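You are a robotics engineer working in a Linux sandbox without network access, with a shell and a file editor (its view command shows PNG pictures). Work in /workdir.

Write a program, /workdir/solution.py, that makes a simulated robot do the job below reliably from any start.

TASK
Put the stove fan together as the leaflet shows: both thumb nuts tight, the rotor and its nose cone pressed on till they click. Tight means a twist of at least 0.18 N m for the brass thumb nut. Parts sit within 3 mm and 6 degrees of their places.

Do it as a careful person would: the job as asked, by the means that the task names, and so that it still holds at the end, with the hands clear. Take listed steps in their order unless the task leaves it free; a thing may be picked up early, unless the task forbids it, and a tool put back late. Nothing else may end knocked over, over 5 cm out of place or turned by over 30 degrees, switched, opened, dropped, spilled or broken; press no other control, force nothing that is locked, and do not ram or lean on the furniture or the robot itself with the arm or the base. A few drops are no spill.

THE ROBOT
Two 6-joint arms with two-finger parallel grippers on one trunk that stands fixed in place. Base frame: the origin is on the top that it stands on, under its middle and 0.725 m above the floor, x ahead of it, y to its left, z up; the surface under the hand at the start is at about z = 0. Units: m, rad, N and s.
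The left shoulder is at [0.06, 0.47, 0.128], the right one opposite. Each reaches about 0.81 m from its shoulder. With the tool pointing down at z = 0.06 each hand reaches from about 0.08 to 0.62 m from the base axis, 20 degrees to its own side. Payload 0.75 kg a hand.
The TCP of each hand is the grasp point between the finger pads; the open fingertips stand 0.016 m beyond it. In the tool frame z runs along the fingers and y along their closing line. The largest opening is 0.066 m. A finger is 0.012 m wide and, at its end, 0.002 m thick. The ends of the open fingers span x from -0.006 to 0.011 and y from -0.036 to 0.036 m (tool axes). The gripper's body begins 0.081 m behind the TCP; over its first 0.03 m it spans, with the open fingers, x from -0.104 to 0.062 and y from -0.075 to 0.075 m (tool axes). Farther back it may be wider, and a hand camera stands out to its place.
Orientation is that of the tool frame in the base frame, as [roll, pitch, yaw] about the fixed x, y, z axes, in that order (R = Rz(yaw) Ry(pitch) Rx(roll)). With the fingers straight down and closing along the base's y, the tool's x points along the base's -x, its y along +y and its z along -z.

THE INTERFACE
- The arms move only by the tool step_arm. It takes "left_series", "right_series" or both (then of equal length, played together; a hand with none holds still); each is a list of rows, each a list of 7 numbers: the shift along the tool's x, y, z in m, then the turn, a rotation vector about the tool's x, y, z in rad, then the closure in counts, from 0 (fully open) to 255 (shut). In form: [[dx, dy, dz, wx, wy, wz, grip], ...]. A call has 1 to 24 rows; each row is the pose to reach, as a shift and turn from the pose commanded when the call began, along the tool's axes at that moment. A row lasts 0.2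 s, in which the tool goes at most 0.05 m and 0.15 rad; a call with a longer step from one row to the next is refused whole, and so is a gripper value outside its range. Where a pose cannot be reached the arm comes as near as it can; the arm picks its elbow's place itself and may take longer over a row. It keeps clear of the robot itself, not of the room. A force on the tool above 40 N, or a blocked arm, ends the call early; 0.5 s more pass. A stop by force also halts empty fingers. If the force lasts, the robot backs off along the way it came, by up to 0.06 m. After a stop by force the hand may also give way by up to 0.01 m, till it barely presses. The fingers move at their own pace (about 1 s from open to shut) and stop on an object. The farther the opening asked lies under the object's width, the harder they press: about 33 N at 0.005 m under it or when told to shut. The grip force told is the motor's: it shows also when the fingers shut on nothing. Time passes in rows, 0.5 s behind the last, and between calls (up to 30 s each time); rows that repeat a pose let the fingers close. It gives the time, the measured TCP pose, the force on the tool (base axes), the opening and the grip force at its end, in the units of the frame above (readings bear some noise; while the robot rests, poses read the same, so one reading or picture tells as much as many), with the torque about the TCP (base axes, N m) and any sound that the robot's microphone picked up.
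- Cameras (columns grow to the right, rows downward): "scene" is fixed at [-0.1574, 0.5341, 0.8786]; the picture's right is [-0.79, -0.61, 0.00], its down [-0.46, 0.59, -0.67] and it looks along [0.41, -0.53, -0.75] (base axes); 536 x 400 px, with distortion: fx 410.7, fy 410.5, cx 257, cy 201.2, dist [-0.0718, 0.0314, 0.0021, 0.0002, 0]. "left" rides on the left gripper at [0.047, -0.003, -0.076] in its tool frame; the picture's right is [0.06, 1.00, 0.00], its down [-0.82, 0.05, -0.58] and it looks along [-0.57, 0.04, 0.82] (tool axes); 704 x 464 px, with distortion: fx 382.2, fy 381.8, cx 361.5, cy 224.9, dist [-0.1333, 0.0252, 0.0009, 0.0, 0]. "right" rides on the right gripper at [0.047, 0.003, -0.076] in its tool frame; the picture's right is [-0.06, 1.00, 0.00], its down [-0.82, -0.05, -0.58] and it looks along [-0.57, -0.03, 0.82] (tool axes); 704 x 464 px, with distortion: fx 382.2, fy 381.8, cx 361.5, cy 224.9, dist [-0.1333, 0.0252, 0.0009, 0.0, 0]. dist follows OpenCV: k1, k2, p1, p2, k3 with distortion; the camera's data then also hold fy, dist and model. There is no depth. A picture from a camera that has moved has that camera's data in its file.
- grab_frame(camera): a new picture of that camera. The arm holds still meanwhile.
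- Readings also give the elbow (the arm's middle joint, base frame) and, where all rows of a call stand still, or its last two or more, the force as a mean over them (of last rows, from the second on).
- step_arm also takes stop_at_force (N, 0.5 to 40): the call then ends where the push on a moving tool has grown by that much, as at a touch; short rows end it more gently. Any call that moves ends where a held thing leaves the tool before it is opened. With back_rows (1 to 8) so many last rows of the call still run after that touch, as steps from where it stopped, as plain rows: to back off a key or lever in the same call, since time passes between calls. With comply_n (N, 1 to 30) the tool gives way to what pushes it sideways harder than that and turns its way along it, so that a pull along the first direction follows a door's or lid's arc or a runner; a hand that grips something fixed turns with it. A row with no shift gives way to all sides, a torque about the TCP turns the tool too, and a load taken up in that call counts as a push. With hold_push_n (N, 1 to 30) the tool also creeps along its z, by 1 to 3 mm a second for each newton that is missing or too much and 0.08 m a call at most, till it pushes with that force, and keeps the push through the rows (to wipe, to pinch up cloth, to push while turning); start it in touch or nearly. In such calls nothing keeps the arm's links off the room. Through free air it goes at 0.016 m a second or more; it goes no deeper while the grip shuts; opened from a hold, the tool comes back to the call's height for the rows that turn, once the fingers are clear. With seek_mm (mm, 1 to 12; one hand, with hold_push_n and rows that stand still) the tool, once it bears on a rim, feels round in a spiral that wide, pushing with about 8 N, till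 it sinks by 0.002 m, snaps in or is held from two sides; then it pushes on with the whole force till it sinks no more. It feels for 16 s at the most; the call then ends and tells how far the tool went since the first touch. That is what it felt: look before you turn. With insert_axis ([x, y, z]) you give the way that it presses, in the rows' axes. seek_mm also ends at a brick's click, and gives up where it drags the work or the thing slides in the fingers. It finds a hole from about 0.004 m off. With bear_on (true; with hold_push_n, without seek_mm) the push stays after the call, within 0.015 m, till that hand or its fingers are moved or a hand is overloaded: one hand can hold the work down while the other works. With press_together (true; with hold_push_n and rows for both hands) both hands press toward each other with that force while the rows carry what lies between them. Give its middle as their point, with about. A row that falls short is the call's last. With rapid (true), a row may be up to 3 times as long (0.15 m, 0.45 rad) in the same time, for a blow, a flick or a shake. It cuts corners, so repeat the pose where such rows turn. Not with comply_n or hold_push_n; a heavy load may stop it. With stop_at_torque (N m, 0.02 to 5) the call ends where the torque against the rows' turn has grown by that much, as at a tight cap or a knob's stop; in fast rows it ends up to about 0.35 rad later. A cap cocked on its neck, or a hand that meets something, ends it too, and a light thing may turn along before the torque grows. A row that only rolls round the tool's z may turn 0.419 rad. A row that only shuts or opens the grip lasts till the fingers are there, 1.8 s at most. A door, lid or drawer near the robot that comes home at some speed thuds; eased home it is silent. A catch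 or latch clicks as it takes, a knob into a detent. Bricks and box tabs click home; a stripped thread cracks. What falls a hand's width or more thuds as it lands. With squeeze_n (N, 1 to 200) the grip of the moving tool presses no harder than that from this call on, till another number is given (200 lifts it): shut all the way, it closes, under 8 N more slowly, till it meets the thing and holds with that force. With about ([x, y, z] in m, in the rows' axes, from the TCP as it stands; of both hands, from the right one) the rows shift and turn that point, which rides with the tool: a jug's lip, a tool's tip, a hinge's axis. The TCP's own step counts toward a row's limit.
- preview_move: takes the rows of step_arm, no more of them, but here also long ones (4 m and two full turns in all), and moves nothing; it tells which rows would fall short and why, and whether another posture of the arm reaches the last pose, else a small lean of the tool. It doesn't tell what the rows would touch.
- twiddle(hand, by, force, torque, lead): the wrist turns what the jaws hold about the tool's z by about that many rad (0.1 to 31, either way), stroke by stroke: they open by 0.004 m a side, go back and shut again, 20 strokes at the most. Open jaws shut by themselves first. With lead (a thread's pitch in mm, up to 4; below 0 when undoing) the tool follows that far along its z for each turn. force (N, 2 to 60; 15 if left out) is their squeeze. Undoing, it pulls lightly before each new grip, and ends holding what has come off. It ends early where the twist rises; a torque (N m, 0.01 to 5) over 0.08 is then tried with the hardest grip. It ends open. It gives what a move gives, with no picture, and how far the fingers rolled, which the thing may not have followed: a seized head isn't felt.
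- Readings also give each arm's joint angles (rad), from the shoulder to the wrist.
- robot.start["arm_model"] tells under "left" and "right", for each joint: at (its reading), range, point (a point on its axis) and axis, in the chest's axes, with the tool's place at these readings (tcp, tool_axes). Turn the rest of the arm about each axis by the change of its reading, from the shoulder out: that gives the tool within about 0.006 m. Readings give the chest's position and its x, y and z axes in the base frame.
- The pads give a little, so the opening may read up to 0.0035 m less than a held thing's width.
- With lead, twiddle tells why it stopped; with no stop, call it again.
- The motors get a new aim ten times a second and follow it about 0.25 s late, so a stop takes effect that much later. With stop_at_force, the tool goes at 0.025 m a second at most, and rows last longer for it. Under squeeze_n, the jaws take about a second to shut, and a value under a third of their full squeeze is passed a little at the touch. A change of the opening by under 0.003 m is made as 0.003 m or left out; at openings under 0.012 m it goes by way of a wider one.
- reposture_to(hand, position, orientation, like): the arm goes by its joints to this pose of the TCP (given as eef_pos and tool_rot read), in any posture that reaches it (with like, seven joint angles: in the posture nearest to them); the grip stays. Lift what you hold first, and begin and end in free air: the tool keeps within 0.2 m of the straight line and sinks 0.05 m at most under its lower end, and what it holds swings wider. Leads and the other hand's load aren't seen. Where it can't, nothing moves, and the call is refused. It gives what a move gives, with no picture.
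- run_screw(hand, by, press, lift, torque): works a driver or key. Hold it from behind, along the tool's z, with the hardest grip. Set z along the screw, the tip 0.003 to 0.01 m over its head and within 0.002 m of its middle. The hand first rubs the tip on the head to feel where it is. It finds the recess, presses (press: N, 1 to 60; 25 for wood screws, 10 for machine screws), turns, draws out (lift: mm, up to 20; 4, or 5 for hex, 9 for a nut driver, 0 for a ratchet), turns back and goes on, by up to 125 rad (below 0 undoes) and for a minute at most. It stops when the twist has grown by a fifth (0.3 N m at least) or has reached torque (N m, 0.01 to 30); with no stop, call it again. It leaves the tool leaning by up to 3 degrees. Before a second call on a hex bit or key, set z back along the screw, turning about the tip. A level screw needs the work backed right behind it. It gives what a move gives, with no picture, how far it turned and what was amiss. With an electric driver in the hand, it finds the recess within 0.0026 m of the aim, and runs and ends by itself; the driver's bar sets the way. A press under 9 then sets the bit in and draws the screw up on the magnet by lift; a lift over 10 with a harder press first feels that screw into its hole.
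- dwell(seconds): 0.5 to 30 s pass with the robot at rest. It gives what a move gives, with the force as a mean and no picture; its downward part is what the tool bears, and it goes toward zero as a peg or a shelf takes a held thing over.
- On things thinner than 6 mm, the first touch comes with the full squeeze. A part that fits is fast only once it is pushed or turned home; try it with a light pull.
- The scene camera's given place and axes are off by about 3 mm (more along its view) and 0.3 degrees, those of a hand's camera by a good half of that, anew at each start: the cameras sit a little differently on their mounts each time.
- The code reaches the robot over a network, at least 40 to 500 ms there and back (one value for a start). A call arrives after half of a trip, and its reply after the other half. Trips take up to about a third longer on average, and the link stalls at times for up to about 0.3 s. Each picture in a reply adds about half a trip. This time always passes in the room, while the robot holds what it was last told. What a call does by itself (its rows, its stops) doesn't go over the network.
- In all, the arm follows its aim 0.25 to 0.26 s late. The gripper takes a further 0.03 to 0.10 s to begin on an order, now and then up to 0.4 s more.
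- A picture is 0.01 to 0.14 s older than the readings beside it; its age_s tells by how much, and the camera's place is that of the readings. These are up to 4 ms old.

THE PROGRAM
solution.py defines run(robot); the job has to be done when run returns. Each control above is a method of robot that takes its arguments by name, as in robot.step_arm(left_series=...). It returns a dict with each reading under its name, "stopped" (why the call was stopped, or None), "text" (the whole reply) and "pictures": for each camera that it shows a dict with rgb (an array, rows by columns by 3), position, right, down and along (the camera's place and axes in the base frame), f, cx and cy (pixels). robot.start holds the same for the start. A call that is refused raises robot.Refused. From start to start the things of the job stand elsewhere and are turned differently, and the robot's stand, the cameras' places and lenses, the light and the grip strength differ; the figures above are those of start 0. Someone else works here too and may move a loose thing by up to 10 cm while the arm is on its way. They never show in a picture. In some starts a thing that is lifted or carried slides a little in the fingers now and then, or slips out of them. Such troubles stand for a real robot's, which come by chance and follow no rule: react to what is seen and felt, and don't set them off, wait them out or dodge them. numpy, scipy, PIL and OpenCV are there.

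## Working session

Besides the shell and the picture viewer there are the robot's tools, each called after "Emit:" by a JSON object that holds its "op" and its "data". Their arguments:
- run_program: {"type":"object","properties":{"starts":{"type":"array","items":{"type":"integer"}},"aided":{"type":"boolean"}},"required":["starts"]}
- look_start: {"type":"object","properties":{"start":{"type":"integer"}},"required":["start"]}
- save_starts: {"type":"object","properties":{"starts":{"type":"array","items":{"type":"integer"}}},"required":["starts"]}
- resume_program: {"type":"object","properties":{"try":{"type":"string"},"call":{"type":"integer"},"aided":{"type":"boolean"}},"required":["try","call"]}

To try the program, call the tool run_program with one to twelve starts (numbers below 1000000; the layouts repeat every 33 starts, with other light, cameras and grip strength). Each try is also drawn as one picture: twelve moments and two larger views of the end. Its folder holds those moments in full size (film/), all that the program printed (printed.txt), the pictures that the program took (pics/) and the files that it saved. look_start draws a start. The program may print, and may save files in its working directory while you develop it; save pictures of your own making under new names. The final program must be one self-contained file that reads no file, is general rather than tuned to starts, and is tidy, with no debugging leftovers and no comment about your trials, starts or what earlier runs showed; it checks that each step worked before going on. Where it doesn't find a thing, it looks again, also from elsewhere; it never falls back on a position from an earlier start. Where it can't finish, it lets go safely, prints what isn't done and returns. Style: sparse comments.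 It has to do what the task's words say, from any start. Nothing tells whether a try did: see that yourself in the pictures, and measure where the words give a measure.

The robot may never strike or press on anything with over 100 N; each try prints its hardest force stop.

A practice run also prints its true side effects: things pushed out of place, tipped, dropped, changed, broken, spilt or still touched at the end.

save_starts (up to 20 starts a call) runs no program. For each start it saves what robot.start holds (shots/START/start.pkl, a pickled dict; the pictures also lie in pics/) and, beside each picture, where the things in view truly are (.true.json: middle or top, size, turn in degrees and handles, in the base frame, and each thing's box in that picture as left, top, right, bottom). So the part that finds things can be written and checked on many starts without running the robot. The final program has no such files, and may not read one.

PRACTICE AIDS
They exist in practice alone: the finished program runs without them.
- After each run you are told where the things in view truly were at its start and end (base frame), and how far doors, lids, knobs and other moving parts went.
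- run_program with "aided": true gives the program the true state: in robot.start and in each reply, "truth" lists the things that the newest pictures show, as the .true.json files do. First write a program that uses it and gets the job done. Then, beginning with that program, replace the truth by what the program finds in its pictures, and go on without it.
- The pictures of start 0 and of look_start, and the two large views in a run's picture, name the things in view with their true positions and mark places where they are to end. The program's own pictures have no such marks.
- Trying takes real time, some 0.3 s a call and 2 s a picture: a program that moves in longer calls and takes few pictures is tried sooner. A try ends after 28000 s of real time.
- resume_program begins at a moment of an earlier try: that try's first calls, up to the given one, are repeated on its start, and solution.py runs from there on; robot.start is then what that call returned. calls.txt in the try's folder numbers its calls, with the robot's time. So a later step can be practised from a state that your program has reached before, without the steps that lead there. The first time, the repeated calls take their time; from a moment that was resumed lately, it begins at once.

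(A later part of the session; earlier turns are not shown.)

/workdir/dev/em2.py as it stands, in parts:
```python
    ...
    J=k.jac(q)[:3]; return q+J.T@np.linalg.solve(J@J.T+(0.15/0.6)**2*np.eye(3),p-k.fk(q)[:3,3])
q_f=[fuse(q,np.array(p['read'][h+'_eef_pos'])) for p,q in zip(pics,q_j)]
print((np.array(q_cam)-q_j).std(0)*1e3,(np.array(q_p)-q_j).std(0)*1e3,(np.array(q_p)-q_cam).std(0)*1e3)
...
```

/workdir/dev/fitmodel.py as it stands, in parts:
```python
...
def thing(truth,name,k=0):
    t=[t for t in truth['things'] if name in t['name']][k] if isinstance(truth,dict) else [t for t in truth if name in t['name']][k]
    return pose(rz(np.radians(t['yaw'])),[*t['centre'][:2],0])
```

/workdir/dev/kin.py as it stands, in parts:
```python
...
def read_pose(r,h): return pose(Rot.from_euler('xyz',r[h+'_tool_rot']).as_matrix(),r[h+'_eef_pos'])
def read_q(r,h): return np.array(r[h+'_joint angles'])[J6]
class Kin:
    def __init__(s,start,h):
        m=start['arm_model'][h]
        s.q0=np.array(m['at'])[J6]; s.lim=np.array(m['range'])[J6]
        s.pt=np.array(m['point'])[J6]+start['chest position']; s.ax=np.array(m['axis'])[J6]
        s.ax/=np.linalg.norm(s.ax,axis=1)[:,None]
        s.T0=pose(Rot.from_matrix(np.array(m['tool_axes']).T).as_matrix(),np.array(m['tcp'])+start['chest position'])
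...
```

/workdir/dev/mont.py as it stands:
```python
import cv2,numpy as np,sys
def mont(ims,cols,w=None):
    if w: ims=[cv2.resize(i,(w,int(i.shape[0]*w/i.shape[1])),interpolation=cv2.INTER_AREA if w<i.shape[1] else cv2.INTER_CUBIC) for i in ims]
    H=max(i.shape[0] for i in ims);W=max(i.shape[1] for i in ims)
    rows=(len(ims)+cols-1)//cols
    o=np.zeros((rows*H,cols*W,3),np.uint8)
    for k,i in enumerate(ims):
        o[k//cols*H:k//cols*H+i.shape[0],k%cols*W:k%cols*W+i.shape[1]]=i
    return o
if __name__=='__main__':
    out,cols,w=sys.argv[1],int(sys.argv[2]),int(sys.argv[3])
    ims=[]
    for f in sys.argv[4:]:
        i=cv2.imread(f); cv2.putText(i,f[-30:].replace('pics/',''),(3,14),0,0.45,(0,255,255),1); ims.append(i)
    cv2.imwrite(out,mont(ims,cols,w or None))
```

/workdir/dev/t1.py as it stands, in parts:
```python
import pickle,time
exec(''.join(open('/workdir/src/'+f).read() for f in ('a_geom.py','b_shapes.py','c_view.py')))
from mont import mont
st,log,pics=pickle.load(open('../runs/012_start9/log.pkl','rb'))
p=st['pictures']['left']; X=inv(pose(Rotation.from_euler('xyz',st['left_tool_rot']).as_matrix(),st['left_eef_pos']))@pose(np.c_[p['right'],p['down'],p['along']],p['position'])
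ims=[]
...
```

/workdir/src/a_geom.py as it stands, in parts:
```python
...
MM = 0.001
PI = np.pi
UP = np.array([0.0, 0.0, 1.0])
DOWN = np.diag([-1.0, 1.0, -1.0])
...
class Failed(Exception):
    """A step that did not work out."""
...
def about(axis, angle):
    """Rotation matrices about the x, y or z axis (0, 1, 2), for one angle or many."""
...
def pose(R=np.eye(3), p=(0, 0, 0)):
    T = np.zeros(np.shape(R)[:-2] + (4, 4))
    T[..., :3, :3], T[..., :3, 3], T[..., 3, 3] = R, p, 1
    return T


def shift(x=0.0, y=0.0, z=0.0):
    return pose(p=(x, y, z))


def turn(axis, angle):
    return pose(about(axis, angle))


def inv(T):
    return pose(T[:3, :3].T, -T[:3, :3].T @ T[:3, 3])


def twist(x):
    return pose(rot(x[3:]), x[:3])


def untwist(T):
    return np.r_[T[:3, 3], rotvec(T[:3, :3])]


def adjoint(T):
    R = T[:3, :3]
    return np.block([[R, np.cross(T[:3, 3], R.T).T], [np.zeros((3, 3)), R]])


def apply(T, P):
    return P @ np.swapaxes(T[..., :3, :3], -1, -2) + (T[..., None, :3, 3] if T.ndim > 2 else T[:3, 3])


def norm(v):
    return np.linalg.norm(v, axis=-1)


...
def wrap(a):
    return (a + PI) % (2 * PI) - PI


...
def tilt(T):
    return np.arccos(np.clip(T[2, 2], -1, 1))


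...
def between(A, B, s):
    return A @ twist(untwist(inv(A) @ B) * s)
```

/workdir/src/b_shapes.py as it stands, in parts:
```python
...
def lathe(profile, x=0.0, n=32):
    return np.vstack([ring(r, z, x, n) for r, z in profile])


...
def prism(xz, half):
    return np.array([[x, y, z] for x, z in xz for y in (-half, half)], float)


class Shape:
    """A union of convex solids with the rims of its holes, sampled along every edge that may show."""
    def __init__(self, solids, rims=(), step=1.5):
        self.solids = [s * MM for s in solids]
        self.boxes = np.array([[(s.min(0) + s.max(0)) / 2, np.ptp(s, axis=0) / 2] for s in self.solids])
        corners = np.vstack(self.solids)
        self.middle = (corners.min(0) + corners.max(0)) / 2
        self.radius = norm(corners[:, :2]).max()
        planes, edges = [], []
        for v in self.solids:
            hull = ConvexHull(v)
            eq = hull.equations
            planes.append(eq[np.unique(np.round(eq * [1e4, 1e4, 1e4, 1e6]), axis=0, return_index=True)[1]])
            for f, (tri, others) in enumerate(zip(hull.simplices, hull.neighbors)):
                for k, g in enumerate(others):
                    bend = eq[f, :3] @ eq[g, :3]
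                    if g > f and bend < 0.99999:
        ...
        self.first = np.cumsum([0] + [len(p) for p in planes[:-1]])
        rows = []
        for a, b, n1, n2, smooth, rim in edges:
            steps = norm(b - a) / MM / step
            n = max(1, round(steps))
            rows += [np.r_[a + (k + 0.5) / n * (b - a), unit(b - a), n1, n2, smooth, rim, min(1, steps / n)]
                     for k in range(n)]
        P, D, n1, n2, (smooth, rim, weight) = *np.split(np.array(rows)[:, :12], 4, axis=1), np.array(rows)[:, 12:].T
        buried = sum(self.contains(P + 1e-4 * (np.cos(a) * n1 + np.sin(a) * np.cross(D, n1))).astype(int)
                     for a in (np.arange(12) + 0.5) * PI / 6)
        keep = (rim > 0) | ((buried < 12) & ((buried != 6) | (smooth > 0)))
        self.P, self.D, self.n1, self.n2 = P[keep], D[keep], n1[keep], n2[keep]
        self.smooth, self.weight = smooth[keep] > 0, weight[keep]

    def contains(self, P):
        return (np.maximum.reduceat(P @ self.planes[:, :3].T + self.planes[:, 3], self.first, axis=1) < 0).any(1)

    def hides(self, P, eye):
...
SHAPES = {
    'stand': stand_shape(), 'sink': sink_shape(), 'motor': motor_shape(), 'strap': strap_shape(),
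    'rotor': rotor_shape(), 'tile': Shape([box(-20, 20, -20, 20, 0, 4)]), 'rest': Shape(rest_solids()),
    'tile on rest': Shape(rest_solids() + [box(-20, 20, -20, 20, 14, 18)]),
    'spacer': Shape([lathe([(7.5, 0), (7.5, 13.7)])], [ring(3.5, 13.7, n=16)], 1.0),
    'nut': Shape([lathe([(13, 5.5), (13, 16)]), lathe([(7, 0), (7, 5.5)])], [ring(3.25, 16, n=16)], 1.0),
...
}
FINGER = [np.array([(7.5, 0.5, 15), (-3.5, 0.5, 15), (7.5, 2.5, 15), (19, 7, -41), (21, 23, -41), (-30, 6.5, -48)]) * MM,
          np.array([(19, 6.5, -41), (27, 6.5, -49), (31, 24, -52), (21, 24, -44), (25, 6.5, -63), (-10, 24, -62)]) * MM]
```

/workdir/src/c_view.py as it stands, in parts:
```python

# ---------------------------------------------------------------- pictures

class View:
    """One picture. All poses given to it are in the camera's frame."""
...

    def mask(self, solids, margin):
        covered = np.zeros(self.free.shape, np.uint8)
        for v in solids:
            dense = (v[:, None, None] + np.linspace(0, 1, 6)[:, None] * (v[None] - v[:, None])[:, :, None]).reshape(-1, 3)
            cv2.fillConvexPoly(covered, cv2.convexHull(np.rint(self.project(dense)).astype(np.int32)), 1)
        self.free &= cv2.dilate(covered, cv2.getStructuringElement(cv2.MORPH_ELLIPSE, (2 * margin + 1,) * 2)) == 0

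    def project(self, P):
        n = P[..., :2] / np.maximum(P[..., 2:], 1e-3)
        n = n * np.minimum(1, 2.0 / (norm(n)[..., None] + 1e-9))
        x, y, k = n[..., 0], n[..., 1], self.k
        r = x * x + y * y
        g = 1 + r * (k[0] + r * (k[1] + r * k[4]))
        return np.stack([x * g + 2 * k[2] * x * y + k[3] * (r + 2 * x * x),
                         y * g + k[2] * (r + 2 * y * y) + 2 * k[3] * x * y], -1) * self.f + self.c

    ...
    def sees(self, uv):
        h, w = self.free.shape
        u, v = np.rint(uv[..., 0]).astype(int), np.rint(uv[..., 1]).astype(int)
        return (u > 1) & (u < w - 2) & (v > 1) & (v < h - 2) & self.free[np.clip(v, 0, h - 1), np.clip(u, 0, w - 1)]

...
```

```bash
cd /workdir/src
python3 - <<'E'
s=open('c_view.py').read()
a=s.index('    def mask(self'); b=s.index('    def project')
s=s[:a]+'''    def mask_fingers(self, tool, width):
        covered = np.zeros(self.free.shape, np.uint8)
        h, w = covered.shape
        for side in (-1, 1):
            corners = apply(tool, (FINGER + [0, width / 2, 0]) * [1, side, 1])
            line = self.project(np.vstack([np.linspace(a, b, 6) for a, b in zip(corners, corners[1:])]))
            edge = w / 2 + np.sign(line[-1, 0] - line[0, 0]) * 3 * w
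            line = np.vstack([line, [[edge, line[-1, 1]], [edge, 3 * h], [line[0, 0], 3 * h]]])
            cv2.fillPoly(covered, [np.rint(line).astype(np.int32)], 1)
        self.free = cv2.dilate(covered, cv2.getStructuringElement(cv2.MORPH_ELLIPSE, (13, 13))) == 0

'''+s[b:]
open('c_view.py','w').write(s)
s=open('b_shapes.py').read()
s=s[:s.index('FINGER = ')]+'''FIXTURES = Shape([lathe([(55, 0), (55, 130)], n=12), prism([(-30, 130), (30, 130), (-170, 600), (-100, 600)], 28)]
                 + [lathe([(110, 0), (110, 20)], 60, 12) + [0, s * 470, 0] for s in (-1, 1)]
                 + [lathe([(70, 0), (70, 150)], 60, 12) + [0, s * 470, 0] for s in (-1, 1)], step=500)
FINGER = np.array([(-32, 6.8, -50), (-3, 0.5, 14), (7, 0.5, 14), (7, 2, 14), (20.5, 22, -41), (30, 22, -53)]) * MM

'''
s=s.replace("        self.boxes = np.array([[(s.min(0) + s.max(0)) / 2, np.ptp(s, axis=0) / 2] for s in self.solids])\n","")
s=s.replace('''    def contains(self, P):
        return (np.maximum.reduceat(P @ self.planes[:, :3].T + self.planes[:, 3], self.first, axis=1) < 0).any(1)
''','''    def distance(self, P):
        """A lower bound of each point's distance, negative inside."""
        return np.maximum.reduceat(P @ self.planes[:, :3].T + self.planes[:, 3], self.first, axis=1).min(1)
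''').replace("sum(self.contains(P + 1e-4 * (np.cos(a) * n1 + np.sin(a) * np.cross(D, n1))).astype(int)","sum(self.distance(P + 1e-4 * (np.cos(a) * n1 + np.sin(a) * np.cross(D, n1))) < 0")
s=s.replace("        self.radius = norm(corners[:, :2]).max()\n","        self.radius, self.size = norm(corners[:, :2]).max(), norm(corners - self.middle).max()\n")
open('b_shapes.py','w').write(s)
E
cat > d_arm.py <<'E'

# ---------------------------------------------------------------- arms

CHAIN = ((2, (0, 0, 0)), (1, (0, 0, 0)), (1, (0.0595, 0, 0.3)), (2, (0, 0, 0.3)), (1, (0, 0, 0)), (2, (0, 0, 0.1997)))
LOWEST = np.array([-2.9, -1.7, 0.4, -2.9, -1.75, -2.93])
HIGHEST = np.array([2.9, 1.15, 3.0, 2.9, 2.12, 2.93])
SOFT = np.array([0, 3.0, 1.7, 3.0, 3.3, 0]) * 1e-3  # rad per N m of gravity
DROOP = np.array([0, 2.0, 0.5, 0, 0, 0]) * 1e-3
STICK = np.array([2, 7, 7, 3, 4, 2]) * 1e-3  # half the friction band
STICK_LOAD = np.array([0, 1.7, 0, 0, 0, 0]) * 1e-3
OPEN = 0.066
ARM_ERRORS = np.r_[15, 15, 20, 40, 40, 50,  # joint offsets
                   6, 6, 5, 6, 6, 1,  # base
                   1.3, 1.3, 1.5, 3, 3, 3,  # camera
                   0.1, 1.5, 2, 3, 5, 0.1,  # sag under gravity
                   [0.5] * 6] * 1e-3  # encoder rounding


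def links(q):
    """The frame behind each joint, from the shoulder."""
    T, frames = np.eye(4), []
    for j, (axis, offset) in enumerate(CHAIN):
        T = T @ pose(about(axis, q[..., j]), offset)
        frames.append(T)
    return frames


def screws(frames):
    axes = np.array([T[:3, axis] for T, (axis, _) in zip(frames, CHAIN)])
    return np.c_[np.cross([T[:3, 3] for T in frames], axes), axes].T


def gravity(q, load=0.0):
    """Each joint's torque from the weight that it carries."""
    frames = links(q)
    S, torque = screws(frames), np.zeros(6)
    for link, at, mass in ((1, (0.03, 0, 0.15), 0.8), (2, (0, 0, 0.15), 0.7), (4, (0, 0, 0.1), 0.2),
                           (5, (-0.01, 0, -0.1), 0.7), (5, (0, 0, 0.01), load)):
        weight = -9.81 * mass * UP
        torque[:link + 1] += (np.r_[weight, np.cross(apply(frames[link], np.array(at)), weight)] @ S)[:link + 1]
    return torque


def postures(T):
    """The joint angles, elbow up, that put the tool at T (from the shoulder)."""
    upper, bend = np.hypot(0.3, 0.0595), np.arctan2(0.0595, 0.3)
    wrist = T[:3, 3] - 0.1997 * T[:3, 2]
    c = (wrist @ wrist - upper ** 2 - 0.09) / (0.6 * upper)
    if abs(c) >= 1:
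        return []
    e, swing = np.arccos(c), np.arctan2(wrist[1], wrist[0])
    lean = np.arctan2(norm(wrist[:2]), wrist[2]) - np.arctan2(0.3 * np.sin(e), upper + 0.3 * c)
    M = (about(2, swing) @ about(1, lean + e)).T @ T[:3, :3]
    a, b, c = np.arctan2(M[1, 2], M[0, 2]), tilt(M), np.arctan2(M[2, 1], -M[2, 0])
    return [np.array([swing, lean - bend, e + bend, *hand]) for hand in ((a, b, c), (wrap(a + PI), -b, wrap(c + PI)))]


def hand_spheres(width):
    """Spheres (x, y, z, radius) that cover the gripper, in the tool frame."""
    balls = [(x, y, -103, 22) for x in (-15, 15) for y in (-54, -18, 18, 54)]
    balls += [(x, y, z, 22) for x in (-82, -50, 41) for y in (-10, 10) for z in (-103, -135)]
    balls += [(0, 0, z, 42) for z in (-135, -170, -205)]
    for side in (-1, 1):
        for z, half, thick in ((13, 4, 2.5), (6, 5, 3), (-2, 6, 4), (-12, 8, 5.5), (-24, 10, 7.5), (-40, 13, 10), (-62, 18, 14)):
            balls += [(2 + s * half, side * (width / MM / 2 + thick), z, thick) for s in (-1, 0, 1)]
    return np.array(balls) * MM


class Arm:
    """One arm. Joint angles have the right arm's signs; poses are true poses as far as they are known."""

    def __init__(self, robot, name, belief):
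        start = robot.start
        self.robot, self.name = robot, name
        self.side = 1 if name == 'left' else -1
        self.signs = np.array([-self.side, 1, 1, -self.side, 1, -self.side])
        self.shoulder = shift(*np.add(start['arm_model'][name]['point'][1], start['chest position']))
        self.error = np.zeros(len(ARM_ERRORS))
        self.error[19:21] = 1e-3
        self.rows = belief.add(self, ARM_ERRORS)
        self.grip, self.load = 0, 0.0
        self.held = self.hold = self.command = self.mount = None
        self.read(start)

    def correct(self, change):
        self.error = self.error + change

    def read(self, reply):
        self.reply = reply
        self.width = reply[self.name + '_width']
        q = np.delete(reply[self.name + '_joint angles'], 2) * self.signs
        frames = [self.shoulder @ T for T in links(q)]
        S, at = screws(frames), frames[5][:3, 3]
        J = S[:3] + np.cross(S[3:].T, at).T
        self.q = q + J.T @ np.linalg.solve(J @ J.T + 0.05 * np.eye(3), reply[self.name + '_eef_pos'] - at)
        self.fresh = True
        return reply

    def base(self):
        return self.shoulder @ twist(self.error[6:12])

    def bias(self, q):
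        return self.error[:6] + self.error[18:24] * gravity(q, self.load) + self.error[24:]

    def tool(self, q=None):
        q = self.q if q is None else q
        return self.base() @ links(q + self.bias(q))[5]

    def lens(self):
        return self.mount @ twist(self.error[12:18])

    def eye(self):
        return self.tool() @ self.lens()

    def eye_jacobian(self):
        """How the camera moves in the base frame with each of the arm's errors."""
        S = screws([self.base() @ T for T in links(self.q + self.bias(self.q))])
        return np.hstack([S, adjoint(self.base()), adjoint(self.eye()), S * gravity(self.q, self.load), S])

    def reach(self, T, near=None):
        """Joint angles for the tool pose T, or None."""
        found = [q - self.bias(q) for q in postures(inv(self.base()) @ T)]
        found = [q for q in found if (q > LOWEST).all() and (q < HIGHEST).all()]
        if near is None:
            return min((q for q in found if abs(q[3]) < 1.9), key=lambda q: abs(q[3]), default=None)
        return min((q for q in found if abs(q - near).max() < 1.5), key=lambda q: norm(q - near), default=None)

    def joints(self, T):
        q = self.reach(T, self.q)
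        if q is None:
            raise Failed(f'the {self.name} arm cannot reach its goal')
        return q

    def spheres(self, q, width=None, cargo=None):
        """Centres (for one posture or many) and radii of spheres that cover the arm and what it holds."""
        frames = links(q + self.error[:6])
        hand = hand_spheres(self.width if width is None else width)
        if cargo is not None:
            hand = np.vstack([hand, np.c_[cargo, np.zeros(len(cargo))]])
        forearm = np.linspace(0, 0.3, 7)[:, None] * UP
        centres = np.concatenate([apply(frames[2], forearm), apply(frames[5], hand[:, :3])], -2)
        return apply(self.base(), centres), np.r_[np.full(7, 0.04), hand[:, 3]]

    def aim(self, q, way):
        """The command at which the joints come to rest at q after moving this way (0: held still)."""
        torque = gravity(q, self.load)
        return q - DROOP - SOFT * torque + way * (STICK + STICK_LOAD * abs(torque))

    def jump(self, q):
        """Goes by the joints, through free air."""
        command = self.aim(q, np.sign(q - self.q) * (abs(q - self.q) > 0.01))
        T = self.shoulder @ links(command)[5]
        try:
            reply = self.robot.reposture_to(hand=self.name, position=T[:3, 3].tolist(),
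                                            orientation=Rotation.from_matrix(T[:3, :3]).as_euler('xyz').tolist(),
                                            like=np.insert(command * self.signs, 2, 0).tolist())
        except self.robot.Refused as refusal:
            if self.command is None:
                raise Failed(f'the {self.name} arm may not move: {refusal}')
            return self.send([command])
        self.finish(reply, command)

    def finish(self, reply, command):
        self.read(reply)
        self.command = None if reply['stopped'] else command
        if reply['stopped']:
            raise Failed(f"the {self.name} arm was stopped: {reply['stopped']}")

    def send(self, commands, **options):
        """Plays joint commands, one a row, with rows added where a step is long."""
        if self.command is None:
            self.jump(self.q)
        path = []
        for before, after in zip([self.command] + commands, commands):
            step = untwist(inv(links(before)[5]) @ links(after)[5])
            n = int(max(norm(step[:3]) / 0.035, norm(step[3:]) / 0.12, abs(after - before).max() / 0.2)) + 1
            path += list(np.linspace(before, after, n + 1)[1:])
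        sounds = ''
        for k in range(0, len(path), 24):
            back = inv(links(self.command)[5])
            rows = [[*untwist(back @ links(c)[5]).tolist(), self.grip] for c in path[k:k + 24]]
            self.finish(self.robot.step_arm(**{self.name + '_series': rows}, **options), path[k:k + 24][-1])
            sounds += self.reply['text']
        return sounds

    def follow(self, path, relax=True):
        """Moves through joint angles, leaning each command against its joint's friction."""
        path = np.array([self.q] + list(path))
        moving = np.ptp(path, axis=0) > 0.003
        ways = np.sign(np.diff(path, axis=0)) * moving
        commands = [self.aim(self.q, 0.7 * ways[0])] + [self.aim(q, way) for q, way in zip(path[1:], ways)]
        return self.send(commands + [commands[-1]] + [self.aim(path[-1], 0.5 * ways[-1])] * relax)

    def line(self, goal, step=0.008, start=None):
        """Moves the tool along a straight line."""
        start = self.tool() if start is None else start
        span = untwist(inv(start) @ goal)
        n = int(max(norm(span[:3]), 0.1 * norm(span[3:])) / step) + 1
        return self.follow([self.joints(between(start, goal, (k + 1) / n)) for k in range(n)])

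    def set_fingers(self, width, **options):
        self.grip = int(round(255 * np.clip(1 - width / OPEN, 0, 1)))
        still = self.aim(self.q, 0) if self.command is None else self.command
        self.send([still] * 3, **options)

    def photograph(self, belief):
        picture = self.robot.grab_frame(camera=self.name)['pictures'][self.name]
        axes = Rotation.from_matrix(np.c_[picture['right'], picture['down'], picture['along']]).as_matrix()
        camera = inv(self.shoulder) @ pose(axes, picture['position'])
        if self.mount is None:
            self.mount = inv(links(self.q)[5]) @ camera
        for _ in range(2):
            frames = links(self.q)
            S = adjoint(inv(frames[5])) @ screws(frames)
            miss = untwist(inv(frames[5]) @ camera @ inv(self.mount))
            self.q = self.q + np.linalg.solve(S.T @ S + 1e-3 * np.eye(6), S.T @ miss)
        view = View(picture)
        view.arm, view.q, view.width = self, self.q, self.width
        self.recall(view, belief)
        return view

    def recall(self, view, belief):
        """Takes the arm as standing where it took this picture."""
        self.q = view.q
        self.error[24:] = 0
        belief.reset(self.rows[24:], ARM_ERRORS[24:])
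        view.mask_fingers(inv(self.lens()), view.width)


# ---------------------------------------------------------------- what is known

class Belief:
    """The joint covariance of the arms' errors and the things' poses."""

    def __init__(self):
        self.P, self.members = np.zeros((0, 0)), []

    def add(self, member, sigma):
        rows = len(self.P) + np.arange(len(sigma))
        self.P = np.pad(self.P, (0, len(sigma)))
        self.members.append(member)
        self.reset(rows, sigma)
        return rows

    def reset(self, rows, sigma):
        self.P[rows, :] = self.P[:, rows] = 0
        self.loosen(rows, sigma)

    def loosen(self, rows, sigma):
        self.P[rows, rows] += np.square(sigma)

    def expect(self, arm, thing):
        """The thing's pose before the camera, its Jacobian and its covariance."""
        H = np.zeros((6, len(self.P)))
        H[:, arm.rows] = -adjoint(inv(thing.T)) @ arm.eye_jacobian()
        H[:, thing.rows] = np.eye(6)
        return inv(arm.eye()) @ thing.T, H, H @ self.P @ H.T + np.diag(MODEL_ERROR ** 2)

    def update(self, H, spread, offset, info):
        gain = self.P @ H.T
        change = gain @ np.linalg.solve(spread, offset)
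        self.P -= gain @ info @ np.linalg.inv(np.eye(6) + spread @ info) @ gain.T
        self.P = (self.P + self.P.T) / 2
        for member in self.members:
            member.correct(change[member.rows])


MODEL_ERROR = np.array([0.15, 0.15, 0.15, 1.5, 1.5, 1.5]) * 1e-3


class Thing:
    def __init__(self, kind, T, sigma, belief):
        self.kind, self.shape, self.T = kind, SHAPES[kind], T
        self.rows = belief.add(self, sigma)
        self.mounted = False

    def correct(self, change):
        self.T = self.T @ twist(change)

E
cat > /workdir/dev/cover.py <<'E'
import pickle,time
exec(''.join(open('/workdir/src/'+f).read() for f in ('a_geom.py','b_shapes.py','c_view.py','d_arm.py')))
class Rb: start=pickle.load(open('/workdir/shots/0/start.pkl','rb'))
b=Belief(); arms=[Arm(Rb,n,b) for n in('left','right')]
X,Y=np.meshgrid(np.arange(0.62,-0.01,-0.03),np.arange(0.48,-0.58,-0.03),indexing='ij'); G=np.stack([X,Y,0*X],-1); cnt=np.zeros(X.shape,int)
S=[(0.22,0.0,0.0,0.0,0.29),(0.36,0.1,0.1,0.7,0.3),(0.42,0.55,0.1,-0.7,0.3),(0.25,0.65,0.2,0.3,0.28),(0.25,1.25,0.0,-0.2,0.28),(0.4,1.3,0.1,0.4,0.28),(0.43,0.95,-0.15,-0.6,0.3),(0.42,0.8,0.0,1.6,0.3)]
for a in arms:
    p=Rb.start['pictures'][a.name]; a.mount=inv(a.tool())@pose(np.c_[p['right'],p['down'],p['along']],p['position'])
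    v=View(p); v.mask_fingers(inv(a.mount),0.066)
    for r,az,pitch,roll,z in S:
        T=shift(0.06,a.side*0.47,z)@turn(2,-a.side*az)@shift(r)@turn(1,pitch)@turn(2,-a.side*roll)@pose(DOWN)
        q=a.reach(T); print(None if q is None else q.round(2),T[:3,3].round(2))
        if q is None: continue
        P=apply(inv(T@a.mount),G.reshape(-1,3)); cnt+=(v.sees(v.project(P))&(norm(P)<0.52)).reshape(X.shape)
for x,r in zip(X[:,0],cnt): print('%.2f'%x,' '.join(str(c) if c else '.' for c in r))
E
python3 /workdir/dev/cover.py
```

```text
[ 0.   -0.44  1.79  0.    1.79  0.  ] [0.28 0.47 0.29]
[-0.1   0.1   1.2  -0.    1.94  0.7 ] [0.42 0.43 0.3 ]
[-0.55  0.35  0.83 -0.    2.05 -0.7 ] [0.42 0.25 0.3 ]
[-0.65 -0.22  1.65 -0.    1.91  0.3 ] [0.26 0.32 0.28]
[-1.25 -0.35  1.75  0.    1.74 -0.2 ] [0.14 0.23 0.28]
[-1.3   0.23  1.08 -0.    1.92  0.4 ] [0.17 0.08 0.28]
[-0.95  0.17  1.1   0.    1.71 -0.6 ] [0.31 0.12 0.3 ]
[-0.8   0.26  0.97  0.    1.9   1.6 ] [0.35 0.17 0.3 ]
[ 0.   -0.44  1.79  0.    1.79  0.  ] [ 0.28 -0.47  0.29]
[ 0.1   0.1   1.2   0.    1.94 -0.7 ] [ 0.42 -0.43  0.3 ]
[0.55 0.35 0.83 0.   2.05 0.7 ] [ 0.42 -0.25  0.3 ]
[ 0.65 -0.22  1.65  0.    1.91 -0.3 ] [ 0.26 -0.32  0.28]
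[ 1.25 -0.35  1.75  0.    1.74  0.2 ] [ 0.14 -0.23  0.28]
[ 1.3   0.23  1.08  0.    1.92 -0.4 ] [ 0.17 -0.08  0.28]
[ 0.95  0.17  1.1  -0.    1.71  0.6 ] [ 0.31 -0.12  0.3 ]
[ 0.8   0.26  0.97  0.    1.9  -1.6 ] [ 0.35 -0.17  0.3 ]
0.62 1 1 1 2 2 2 2 2 2 2 1 1 . . 1 . . . . . 1 1 1 2 2 2 2 2 2 2 1 1 1 1 1 1
0.59 1 2 2 3 2 2 2 2 2 2 2 1 1 2 2 2 2 2 2 1 1 1 2 2 2 2 2 2 2 3 3 3 2 2 2 1
0.56 3 2 3 3 3 4 2 2 2 3 3 1 1 2 4 4 6 5 3 2 1 1 3 3 2 2 4 4 3 3 3 3 3 3 2 2
0.53 3 3 3 3 4 4 3 3 2 3 3 3 3 4 5 6 6 6 5 4 3 3 3 3 2 3 3 4 4 3 4 3 3 3 2 2
0.50 3 3 3 4 4 4 3 3 4 4 3 4 5 5 6 7 8 8 7 5 5 4 3 4 4 3 3 4 4 4 4 3 3 3 3 2
0.47 4 4 4 4 5 4 4 4 4 4 4 4 4 7 8 8 8 8 9 7 6 4 4 4 4 4 4 4 5 5 5 4 4 4 4 3
0.44 4 4 4 6 5 4 4 5 4 4 4 3 5 7 7 8 8 8 8 8 5 3 4 4 4 5 4 4 5 6 4 4 4 4 3 3
0.41 4 4 4 5 5 4 4 5 4 3 4 4 5 6 8 7 6 8 8 6 5 4 4 4 4 5 5 4 5 6 5 4 4 3 3 2
0.38 3 4 5 5 6 5 6 6 4 3 4 5 6 6 6 7 6 7 6 6 6 5 4 3 5 6 6 6 6 5 5 4 3 3 2 2
0.35 3 3 4 5 5 4 4 4 3 3 5 5 6 6 6 6 10 6 6 6 7 6 5 3 4 4 4 4 5 5 4 3 3 2 2 2
0.32 2 2 2 4 4 4 4 4 4 5 4 5 6 6 7 8 10 8 6 6 5 5 4 5 4 4 4 4 4 4 2 2 2 2 2 2
0.29 1 1 2 2 4 4 4 4 5 7 7 7 8 6 7 7 10 7 6 6 6 7 7 7 5 4 4 4 4 2 2 1 1 1 1 2
0.26 1 1 1 1 1 3 3 4 4 6 6 7 7 7 7 7 8 7 7 7 7 7 7 6 4 4 3 3 1 1 1 1 1 1 1 1
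0.23 . . . 1 1 1 4 4 5 6 6 4 5 6 6 6 6 6 6 6 5 4 6 6 5 4 4 1 1 1 . . . . . .
0.20 . . . . 2 2 3 4 5 5 4 3 4 6 6 6 6 6 6 6 4 3 4 5 5 4 3 2 2 . . . . . . .
0.17 . . . 1 1 2 2 3 5 5 2 3 4 5 6 6 6 6 6 5 4 3 2 5 5 3 2 2 1 1 . . . . . .
0.14 . . 1 1 1 1 2 2 4 3 3 2 4 5 5 6 6 6 5 5 4 2 3 3 4 2 2 1 1 1 1 . . . . .
0.11 . . 1 1 1 1 2 2 3 3 3 3 4 4 4 3 4 3 4 4 4 3 3 3 4 2 2 1 1 1 . . . . . .
0.08 . . . . 1 1 1 2 1 3 3 3 5 4 3 3 2 3 3 5 5 3 3 3 1 2 1 1 1 . . . . . . .
0.05 . . . . . . 1 . 1 2 3 3 4 5 2 2 2 2 4 5 4 3 3 2 1 . 1 . . . . . . . . .
0.02 . . . . . . . . . 2 3 3 4 4 4 . . 3 4 4 4 3 3 2 . . . . . . . . . . . .
```

```bash
cd /workdir/src
cat > e_job.py <<'E'

# ---------------------------------------------------------------- the job

# Lookouts of an arm: distance and bearing from its shoulder, pitch and roll of the hand, height.
LOOKOUTS = [(0.36, 0.1, 0.1, 0.7, 0.3), (0.42, 0.55, 0.1, -0.7, 0.3), (0.5, 0.75, -0.35, 0.0, 0.32),
            (0.42, 0.8, 0.0, 1.6, 0.3), (0.43, 0.95, -0.15, -0.6, 0.3), (0.4, 1.3, 0.1, 0.4, 0.28),
            (0.25, 1.25, 0.0, -0.2, 0.28), (0.25, 0.65, 0.2, 0.3, 0.28), (0.26, 0.5, 0.0, -1.9, 0.28),
            (0.22, 0.0, 0.0, 0.0, 0.29)]


class Job:
    def __init__(self, robot):
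        self.belief = Belief()
        self.left, self.right = self.arms = [Arm(robot, name, self.belief) for name in ('left', 'right')]
        self.things = []

    def lookout(self, arm, distance, bearing, pitch, roll, height):
        T = arm.shoulder @ turn(2, -arm.side * bearing) @ shift(distance, 0, height - arm.shoulder[2, 3])
        return arm.reach(T @ turn(1, pitch) @ turn(2, -arm.side * roll) @ pose(DOWN))

    def survey(self):
        self.views = []
        for arm in self.arms:
            arm.jump(self.lookout(arm, *LOOKOUTS[-1]))
        for arm in self.arms:
            for spot in LOOKOUTS:
                arm.jump(self.lookout(arm, *spot))
                self.views.append(arm.photograph(self.belief))
E
cat > tail_survey.py <<'E'

def run(robot):
    import pickle
    job=Job(robot); job.survey()
    out=[dict(pic=dict(rgb=v.rgb,f=v.f[0],fy=v.f[1],cx=v.c[0],cy=v.c[1],dist=v.k),q=v.q,width=v.width,arm=v.arm.name,mount=v.arm.mount) for v in job.views]
    pickle.dump((robot.start,out),open('survey.pkl','wb'))
E
cat > mk.sh <<'E'
cd /workdir/src; cat a_geom.py b_shapes.py c_view.py d_arm.py e_*.py $1 > ../solution.py; python3 -c "import ast;ast.parse(open('/workdir/solution.py').read())"
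E
sh mk.sh tail_survey.py; df -h /workdir | tail -1; du -sh /workdir/runs
```

```text
/dev/vda        252G  1.8G   80G   3% /
227M	/workdir/runs
```

Emit:
{"op": "run_program", "data": {"starts": [1,4,6,12,16,20,27,31], "aided": true}}

```text
start 1: the program ran to its end; ended at 42 s after 42 calls; force stops 0; side effects: none; picture: runs/013_start1/film.png
truly, at the start (base frame, m): stove fan stand middle [0.174, 0.022, 0.087], turned 133.0 degrees; thermoelectric tile middle [0.263, 0.341, 0.016], turned -90.0 degrees; finned heat sink middle [0.148, 0.18, 0.028], turned 177.0 degrees; fan motor middle [0.301, 0.242, 0.014], turned -120.0 degrees; motor strap middle [0.37, 0.31, 0.009], turned 12.0 degrees; steel spacer middle [0.408, -0.021, 0.007], turned -61.0 degrees; steel spacer middle [0.252, -0.191, 0.007], turned 150.0 degrees; brass thumb nut middle [0.39, 0.064, 0.008], turned 14.0 degrees; brass thumb nut middle [0.121, -0.237, 0.008], turned -26.0 degrees; three-vaned rotor middle [0.505, -0.251, 0.016], turned -14.0 degrees; nose cone middle [0.15, -0.096, 0.01], turned -118.0 degrees; leaflet middle [0.562, 0.2, 0.118], turned -91.0 degrees; tile rest middle [0.263, 0.341, 0.007], turned -90.0 degrees
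truly, at the end (base frame, m): stove fan stand middle [0.174, 0.022, 0.087], turned 133.0 degrees; thermoelectric tile middle [0.263, 0.341, 0.016], turned -90.0 degrees; finned heat sink middle [0.148, 0.18, 0.028], turned 177.0 degrees; fan motor middle [0.301, 0.242, 0.014], turned -120.0 degrees; motor strap middle [0.37, 0.31, 0.009], turned 12.0 degrees; steel spacer middle [0.408, -0.021, 0.007], turned -61.0 degrees; steel spacer middle [0.252, -0.191, 0.007], turned 150.0 degrees; brass thumb nut middle [0.39, 0.064, 0.008], turned 14.0 degrees; brass thumb nut middle [0.121, -0.237, 0.008], turned -26.0 degrees; three-vaned rotor middle [0.505, -0.251, 0.016], turned -14.0 degrees; nose cone middle [0.15, -0.096, 0.01], turned -118.0 degrees; fountain cover middle [0.245, -0.57, 0.013], turned -90.0 degrees; tile rest middle [0.263, 0.341, 0.007], turned -90.0 degrees; new fountain filter middle [0.06, -0.65, 0.014], turned -90.0 degrees; leaflet middle [0.389, -0.82, 0.096], turned -90.0 degrees; leaflet middle [0.562, 0.2, 0.118], turned -91.0 degrees

start 4: the program ran to its end; ended at 44 s after 42 calls; force stops 0; side effects: none; picture: runs/013_start4/film.png
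truly, at the start (base frame, m): stove fan stand middle [0.489, -0.157, 0.087], turned 102.0 degrees; thermoelectric tile middle [0.203, 0.324, 0.016], turned -111.0 degrees; finned heat sink middle [0.152, 0.023, 0.028], turned -4.0 degrees; fan motor middle [0.34, 0.189, 0.014], turned -114.0 degrees; motor strap middle [0.354, 0.317, 0.009], turned -117.0 degrees; steel spacer middle [0.363, -0.11, 0.007], turned 78.0 degrees; steel spacer middle [0.346, -0.281, 0.007], turned -81.0 degrees; brass thumb nut middle [0.32, -0.219, 0.008], turned 78.0 degrees; brass thumb nut middle [0.264, -0.013, 0.008], turned 169.0 degrees; three-vaned rotor middle [0.248, -0.348, 0.016], turned 177.0 degrees; nose cone middle [0.289, -0.12, 0.01], turned 13.0 degrees; leaflet middle [0.569, 0.182, 0.118], turned -94.0 degrees; tile rest middle [0.203, 0.324, 0.007], turned -111.0 degrees
truly, at the end (base frame, m): stove fan stand middle [0.489, -0.157, 0.087], turned 102.0 degrees; thermoelectric tile middle [0.203, 0.324, 0.016], turned -111.0 degrees; finned heat sink middle [0.152, 0.023, 0.028], turned -4.0 degrees; fan motor middle [0.34, 0.189, 0.014], turned -114.0 degrees; motor strap middle [0.354, 0.317, 0.009], turned -117.0 degrees; steel spacer middle [0.363, -0.11, 0.007], turned 78.0 degrees; steel spacer middle [0.346, -0.281, 0.007], turned -81.0 degrees; brass thumb nut middle [0.32, -0.219, 0.008], turned 78.0 degrees; brass thumb nut middle [0.264, -0.013, 0.008], turned 169.0 degrees; three-vaned rotor middle [0.248, -0.348, 0.016], turned 177.0 degrees; nose cone middle [0.289, -0.12, 0.01], turned 13.0 degrees; fountain cover middle [0.245, -0.62, 0.013], turned -90.0 degrees; tile rest middle [0.203, 0.324, 0.007], turned -111.0 degrees

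start 6: the program ran to its end; ended at 46 s after 42 calls; force stops 0; side effects: none; picture: runs/013_start6/film.png
truly, at the start (base frame, m): stove fan stand middle [0.194, 0.028, 0.087], turned -1.0 degrees; thermoelectric tile middle [0.171, 0.328, 0.016], turned -86.0 degrees; finned heat sink middle [0.246, 0.181, 0.028], turned 49.0 degrees; fan motor middle [0.371, 0.105, 0.014], turned -91.0 degrees; motor strap middle [0.246, 0.365, 0.009], turned 94.0 degrees; steel spacer middle [0.312, 0.058, 0.007], turned 27.0 degrees; steel spacer middle [0.183, -0.37, 0.007], turned -159.0 degrees; brass thumb nut middle [0.329, -0.438, 0.008], turned -50.0 degrees; brass thumb nut middle [0.499, -0.12, 0.008], turned -135.0 degrees; three-vaned rotor middle [0.351, -0.213, 0.016], turned -167.0 degrees; nose cone middle [0.577, -0.173, 0.01], turned -59.0 degrees; leaflet middle [0.561, 0.182, 0.118], turned -88.0 degrees; tile rest middle [0.171, 0.328, 0.007], turned -86.0 degrees
truly, at the end (base frame, m): stove fan stand middle [0.194, 0.028, 0.087], turned -1.0 degrees; finned heat sink middle [0.246, 0.181, 0.028], turned 49.0 degrees; fan motor middle [0.371, 0.105, 0.014], turned -91.0 degrees; motor strap middle [0.246, 0.365, 0.009], turned 94.0 degrees; steel spacer middle [0.312, 0.058, 0.007], turned 27.0 degrees; steel spacer middle [0.183, -0.37, 0.007], turned -159.0 degrees; brass thumb nut middle [0.329, -0.438, 0.008], turned -50.0 degrees; brass thumb nut middle [0.499, -0.12, 0.008], turned -135.0 degrees; three-vaned rotor middle [0.351, -0.213, 0.016], turned -167.0 degrees; nose cone middle [0.577, -0.173, 0.01], turned -59.0 degrees; fountain cover middle [0.245, -0.62, 0.013], turned -90.0 degrees; tile rest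 middle [0.171, 0.328, 0.007], turned -86.0 degrees; new fountain filter middle [0.06, -0.7, 0.014], turned -90.0 degrees

start 12: the program ran to its end; ended at 41 s after 42 calls; force stops 0; side effects: none; picture: runs/013_start12/film.png
truly, at the start (base frame, m): stove fan stand middle [0.192, -0.126, 0.087], turned -87.0 degrees; thermoelectric tile middle [0.321, 0.231, 0.016], turned -61.0 degrees; finned heat sink middle [0.184, 0.074, 0.028], turned -142.0 degrees; fan motor middle [0.375, 0.021, 0.014], turned -122.0 degrees; motor strap middle [0.03, 0.155, 0.009], turned 104.0 degrees; steel spacer middle [0.226, 0.35, 0.007], turned -153.0 degrees; steel spacer middle [0.307, -0.435, 0.007], turned -101.0 degrees; brass thumb nut middle [0.32, -0.106, 0.008], turned -92.0 degrees; brass thumb nut middle [0.375, -0.085, 0.008], turned -28.0 degrees; three-vaned rotor middle [0.227, -0.315, 0.016], turned -164.0 degrees; nose cone middle [0.434, -0.308, 0.01], turned -63.0 degrees; tile rest middle [0.321, 0.231, 0.007], turned -61.0 degrees
truly, at the end (base frame, m): stove fan stand middle [0.192, -0.126, 0.087], turned -87.0 degrees; thermoelectric tile middle [0.321, 0.231, 0.016], turned -61.0 degrees; finned heat sink middle [0.184, 0.074, 0.028], turned -142.0 degrees; fan motor middle [0.375, 0.021, 0.014], turned -122.0 degrees; motor strap middle [0.03, 0.155, 0.009], turned 104.0 degrees; steel spacer middle [0.226, 0.35, 0.007], turned -153.0 degrees; steel spacer middle [0.307, -0.435, 0.007], turned -101.0 degrees; brass thumb nut middle [0.32, -0.106, 0.008], turned -92.0 degrees; brass thumb nut middle [0.375, -0.085, 0.008], turned -28.0 degrees; three-vaned rotor middle [0.227, -0.315, 0.016], turned -164.0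 degrees; nose cone middle [0.434, -0.308, 0.01], turned -63.0 degrees; fountain cover middle [0.245, -0.67, 0.013], turned -90.0 degrees; tile rest middle [0.321, 0.231, 0.007], turned -61.0 degrees

start 16: the program ran to its end; ended at 50 s after 42 calls; force stops 0; side effects: none; picture: runs/013_start16/film.png
truly, at the start (base frame, m): stove fan stand middle [0.221, 0.008, 0.087], turned -89.0 degrees; thermoelectric tile middle [0.315, 0.281, 0.016], turned -116.0 degrees; finned heat sink middle [0.165, 0.178, 0.028], turned -57.0 degrees; fan motor middle [0.278, 0.151, 0.014], turned -87.0 degrees; motor strap middle [0.178, 0.349, 0.009], turned -148.0 degrees; steel spacer middle [0.105, 0.033, 0.007], turned -176.0 degrees; steel spacer middle [0.151, 0.027, 0.007], turned -77.0 degrees; brass thumb nut middle [0.334, -0.316, 0.008], turned 7.0 degrees; brass thumb nut middle [0.312, -0.073, 0.008], turned -18.0 degrees; three-vaned rotor middle [0.091, -0.186, 0.016], turned 36.0 degrees; nose cone middle [0.197, -0.35, 0.01], turned -34.0 degrees; tile rest middle [0.315, 0.281, 0.007], turned -116.0 degrees; leaflet middle [0.514, 0.066, 0.118], turned -92.0 degrees
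truly, at the end (base frame, m): stove fan stand middle [0.221, 0.008, 0.087], turned -89.0 degrees; thermoelectric tile middle [0.315, 0.281, 0.016], turned -116.0 degrees; finned heat sink middle [0.165, 0.178, 0.028], turned -57.0 degrees; fan motor middle [0.278, 0.151, 0.014], turned -87.0 degrees; motor strap middle [0.178, 0.349, 0.009], turned -148.0 degrees; steel spacer middle [0.105, 0.033, 0.007], turned -176.0 degrees; steel spacer middle [0.151, 0.027, 0.007], turned -77.0 degrees; brass thumb nut middle [0.334, -0.316, 0.008], turned 7.0 degrees; brass thumb nut middle [0.312, -0.073, 0.008], turned -18.0 degrees; three-vaned rotor middle [0.091, -0.186, 0.016], turned 36.0 degrees; nose cone middle [0.197, -0.35, 0.01], turned -34.0 degrees; fountain cover middle [0.195, -0.62, 0.013], turned -90.0 degrees; tile rest middle [0.315, 0.281, 0.007], turned -116.0 degrees

start 20: the program ran to its end; ended at 41 s after 42 calls; force stops 0; side effects: none; picture: runs/013_start20/film.png
truly, at the start (base frame, m): stove fan stand middle [0.302, -0.092, 0.087], turned 52.0 degrees; thermoelectric tile middle [0.243, 0.247, 0.016], turned -120.0 degrees; finned heat sink middle [0.2, 0.114, 0.028], turned -134.0 degrees; fan motor middle [0.327, 0.152, 0.014], turned -90.0 degrees; motor strap middle [0.158, 0.342, 0.009], turned -35.0 degrees; steel spacer middle [0.328, -0.281, 0.007], turned 62.0 degrees; steel spacer middle [0.326, -0.23, 0.007], turned 134.0 degrees; brass thumb nut middle [0.13, -0.127, 0.008], turned 177.0 degrees; brass thumb nut middle [0.232, -0.429, 0.008], turned -63.0 degrees; three-vaned rotor middle [0.224, -0.317, 0.016], turned 95.0 degrees; nose cone middle [0.357, -0.517, 0.01], turned 86.0 degrees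; tile rest middle [0.243, 0.247, 0.007], turned -120.0 degrees; leaflet middle [0.508, 0.109, 0.118], turned -91.0 degrees; fountain cover middle [0.195, -0.67, 0.013], turned -90.0 degrees
truly, at the end (base frame, m): stove fan stand middle [0.302, -0.092, 0.087], turned 52.0 degrees; thermoelectric tile middle [0.243, 0.247, 0.016], turned -120.0 degrees; finned heat sink middle [0.2, 0.114, 0.028], turned -134.0 degrees; fan motor middle [0.327, 0.152, 0.014], turned -90.0 degrees; steel spacer middle [0.328, -0.281, 0.007], turned 62.0 degrees; steel spacer middle [0.326, -0.23, 0.007], turned 134.0 degrees; brass thumb nut middle [0.13, -0.127, 0.008], turned 177.0 degrees; brass thumb nut middle [0.232, -0.429, 0.008], turned -63.0 degrees; three-vaned rotor middle [0.224, -0.317, 0.016], turned 95.0 degrees; nose cone middle [0.357, -0.517, 0.01], turned 86.0 degrees; fountain cover middle [0.195, -0.67, 0.013], turned -90.0 degrees; tile rest middle [0.243, 0.247, 0.007], turned -120.0 degrees

start 27: the program ran to its end; ended at 59 s after 42 calls; force stops 0; side effects: none; picture: runs/013_start27/film.png
truly, at the start (base frame, m): stove fan stand middle [0.25, -0.065, 0.087], turned -123.0 degrees; thermoelectric tile middle [0.308, 0.344, 0.016], turned -122.0 degrees; finned heat sink middle [0.272, 0.176, 0.028], turned 84.0 degrees; fan motor middle [0.389, 0.221, 0.014], turned -66.0 degrees; motor strap middle [0.398, 0.349, 0.009], turned -87.0 degrees; steel spacer middle [0.371, -0.009, 0.007], turned 0.0 degrees; steel spacer middle [0.103, -0.065, 0.007], turned 40.0 degrees; brass thumb nut middle [0.206, -0.228, 0.008], turned 179.0 degrees; brass thumb nut middle [0.054, -0.285, 0.008], turned 140.0 degrees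; three-vaned rotor middle [0.357, -0.376, 0.016], turned -81.0 degrees; nose cone middle [0.426, -0.204, 0.01], turned -37.0 degrees; tile rest middle [0.308, 0.344, 0.007], turned -122.0 degrees; leaflet middle [0.571, 0.227, 0.118], turned -89.0 degrees
truly, at the end (base frame, m): stove fan stand middle [0.25, -0.065, 0.087], turned -123.0 degrees; thermoelectric tile middle [0.308, 0.344, 0.016], turned -122.0 degrees; finned heat sink middle [0.272, 0.176, 0.028], turned 84.0 degrees; fan motor middle [0.389, 0.221, 0.014], turned -66.0 degrees; motor strap middle [0.398, 0.349, 0.009], turned -87.0 degrees; steel spacer middle [0.371, -0.009, 0.007], turned 0.0 degrees; steel spacer middle [0.103, -0.065, 0.007], turned 40.0 degrees; brass thumb nut middle [0.206, -0.228, 0.008], turned 179.0 degrees; brass thumb nut middle [0.054, -0.285, 0.008], turned 140.0 degrees; three-vaned rotor middle [0.357, -0.376, 0.016], turned -81.0 degrees; nose cone middle [0.426, -0.204, 0.01], turned -37.0 degrees; tile rest middle [0.308, 0.344, 0.007], turned -122.0 degrees; fountain cover middle [0.245, -0.62, 0.013], turned -90.0 degrees; leaflet middle [0.571, 0.227, 0.118], turned -89.0 degrees

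start 31: the program ran to its end; ended at 41 s after 42 calls; force stops 0; side effects: none; picture: runs/013_start31/film.png
truly, at the start (base frame, m): stove fan stand middle [0.194, -0.072, 0.087], turned 62.0 degrees; thermoelectric tile middle [0.168, 0.206, 0.016], turned -102.0 degrees; finned heat sink middle [0.087, 0.085, 0.028], turned 178.0 degrees; fan motor middle [0.285, 0.126, 0.014], turned -53.0 degrees; motor strap middle [0.341, 0.354, 0.009], turned 102.0 degrees; steel spacer middle [0.27, 0.069, 0.007], turned -133.0 degrees; steel spacer middle [0.344, -0.032, 0.007], turned 63.0 degrees; brass thumb nut middle [0.423, -0.205, 0.008], turned 52.0 degrees; brass thumb nut middle [0.304, -0.396, 0.008], turned 151.0 degrees; three-vaned rotor middle [0.235, -0.253, 0.016], turned 159.0 degrees; nose cone middle [0.563, -0.11, 0.01], turned -76.0 degrees; leaflet middle [0.555, 0.151, 0.118], turned -89.0 degrees; tile rest middle [0.168, 0.206, 0.007], turned -102.0 degrees
truly, at the end (base frame, m): stove fan stand middle [0.194, -0.072, 0.087], turned 62.0 degrees; thermoelectric tile middle [0.168, 0.206, 0.016], turned -102.0 degrees; finned heat sink middle [0.087, 0.085, 0.028], turned 178.0 degrees; fan motor middle [0.285, 0.126, 0.014], turned -53.0 degrees; motor strap middle [0.341, 0.354, 0.009], turned 102.0 degrees; steel spacer middle [0.27, 0.069, 0.007], turned -133.0 degrees; steel spacer middle [0.344, -0.032, 0.007], turned 63.0 degrees; brass thumb nut middle [0.423, -0.205, 0.008], turned 52.0 degrees; brass thumb nut middle [0.304, -0.396, 0.008], turned 151.0 degrees; three-vaned rotor middle [0.235, -0.253, 0.016], turned 159.0 degrees; nose cone middle [0.563, -0.11, 0.01], turned -76.0 degrees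; fountain cover middle [0.245, -0.62, 0.013], turned -90.0 degrees; tile rest middle [0.168, 0.206, 0.007], turned -102.0 degrees
```

```bash
cd /workdir/dev; cat > sv.py <<'E'
import pickle,sys,cv2,numpy as np
from mont import mont
ims=[]
for a in sys.argv[1:]:
    r,ks=a.split(':'); st,vs=pickle.load(open(f'/workdir/runs/{r}/survey.pkl','rb'))
    ims+=[np.ascontiguousarray(vs[int(k)]['pic']['rgb'][::-1,::-1,::-1]) for k in ks.split(',')]
cv2.imwrite('/workdir/view/m1.png',mont(ims,3,600))
E
python3 sv.py 013_start16:1,4,6,11,15,17 013_start20:2,10,14 013_start27:7,18,16; ls /workdir/runs/013_start16 /workdir/runs/013_start16/pics | head -20; du -sh /workdir/runs/013_start16/*
```

```text
/workdir/runs/013_start16:
calls.txt
film
film.png
pics
printed.txt
solution.py
survey.pkl

/workdir/runs/013_start16/pics:
000_left.json
000_left.png
000_right.json
000_right.png
000_scene.json
000_scene.png
005_left.json
005_left.png
007_left.json
007_left.png
4.0K	/workdir/runs/013_start16/calls.txt
3.1M	/workdir/runs/013_start16/film
1.4M	/workdir/runs/013_start16/film.png
8.9M	/workdir/runs/013_start16/pics
0	/workdir/runs/013_start16/printed.txt
32K	/workdir/runs/013_start16/solution.py
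22M	/workdir/runs/013_start16/survey.pkl
```

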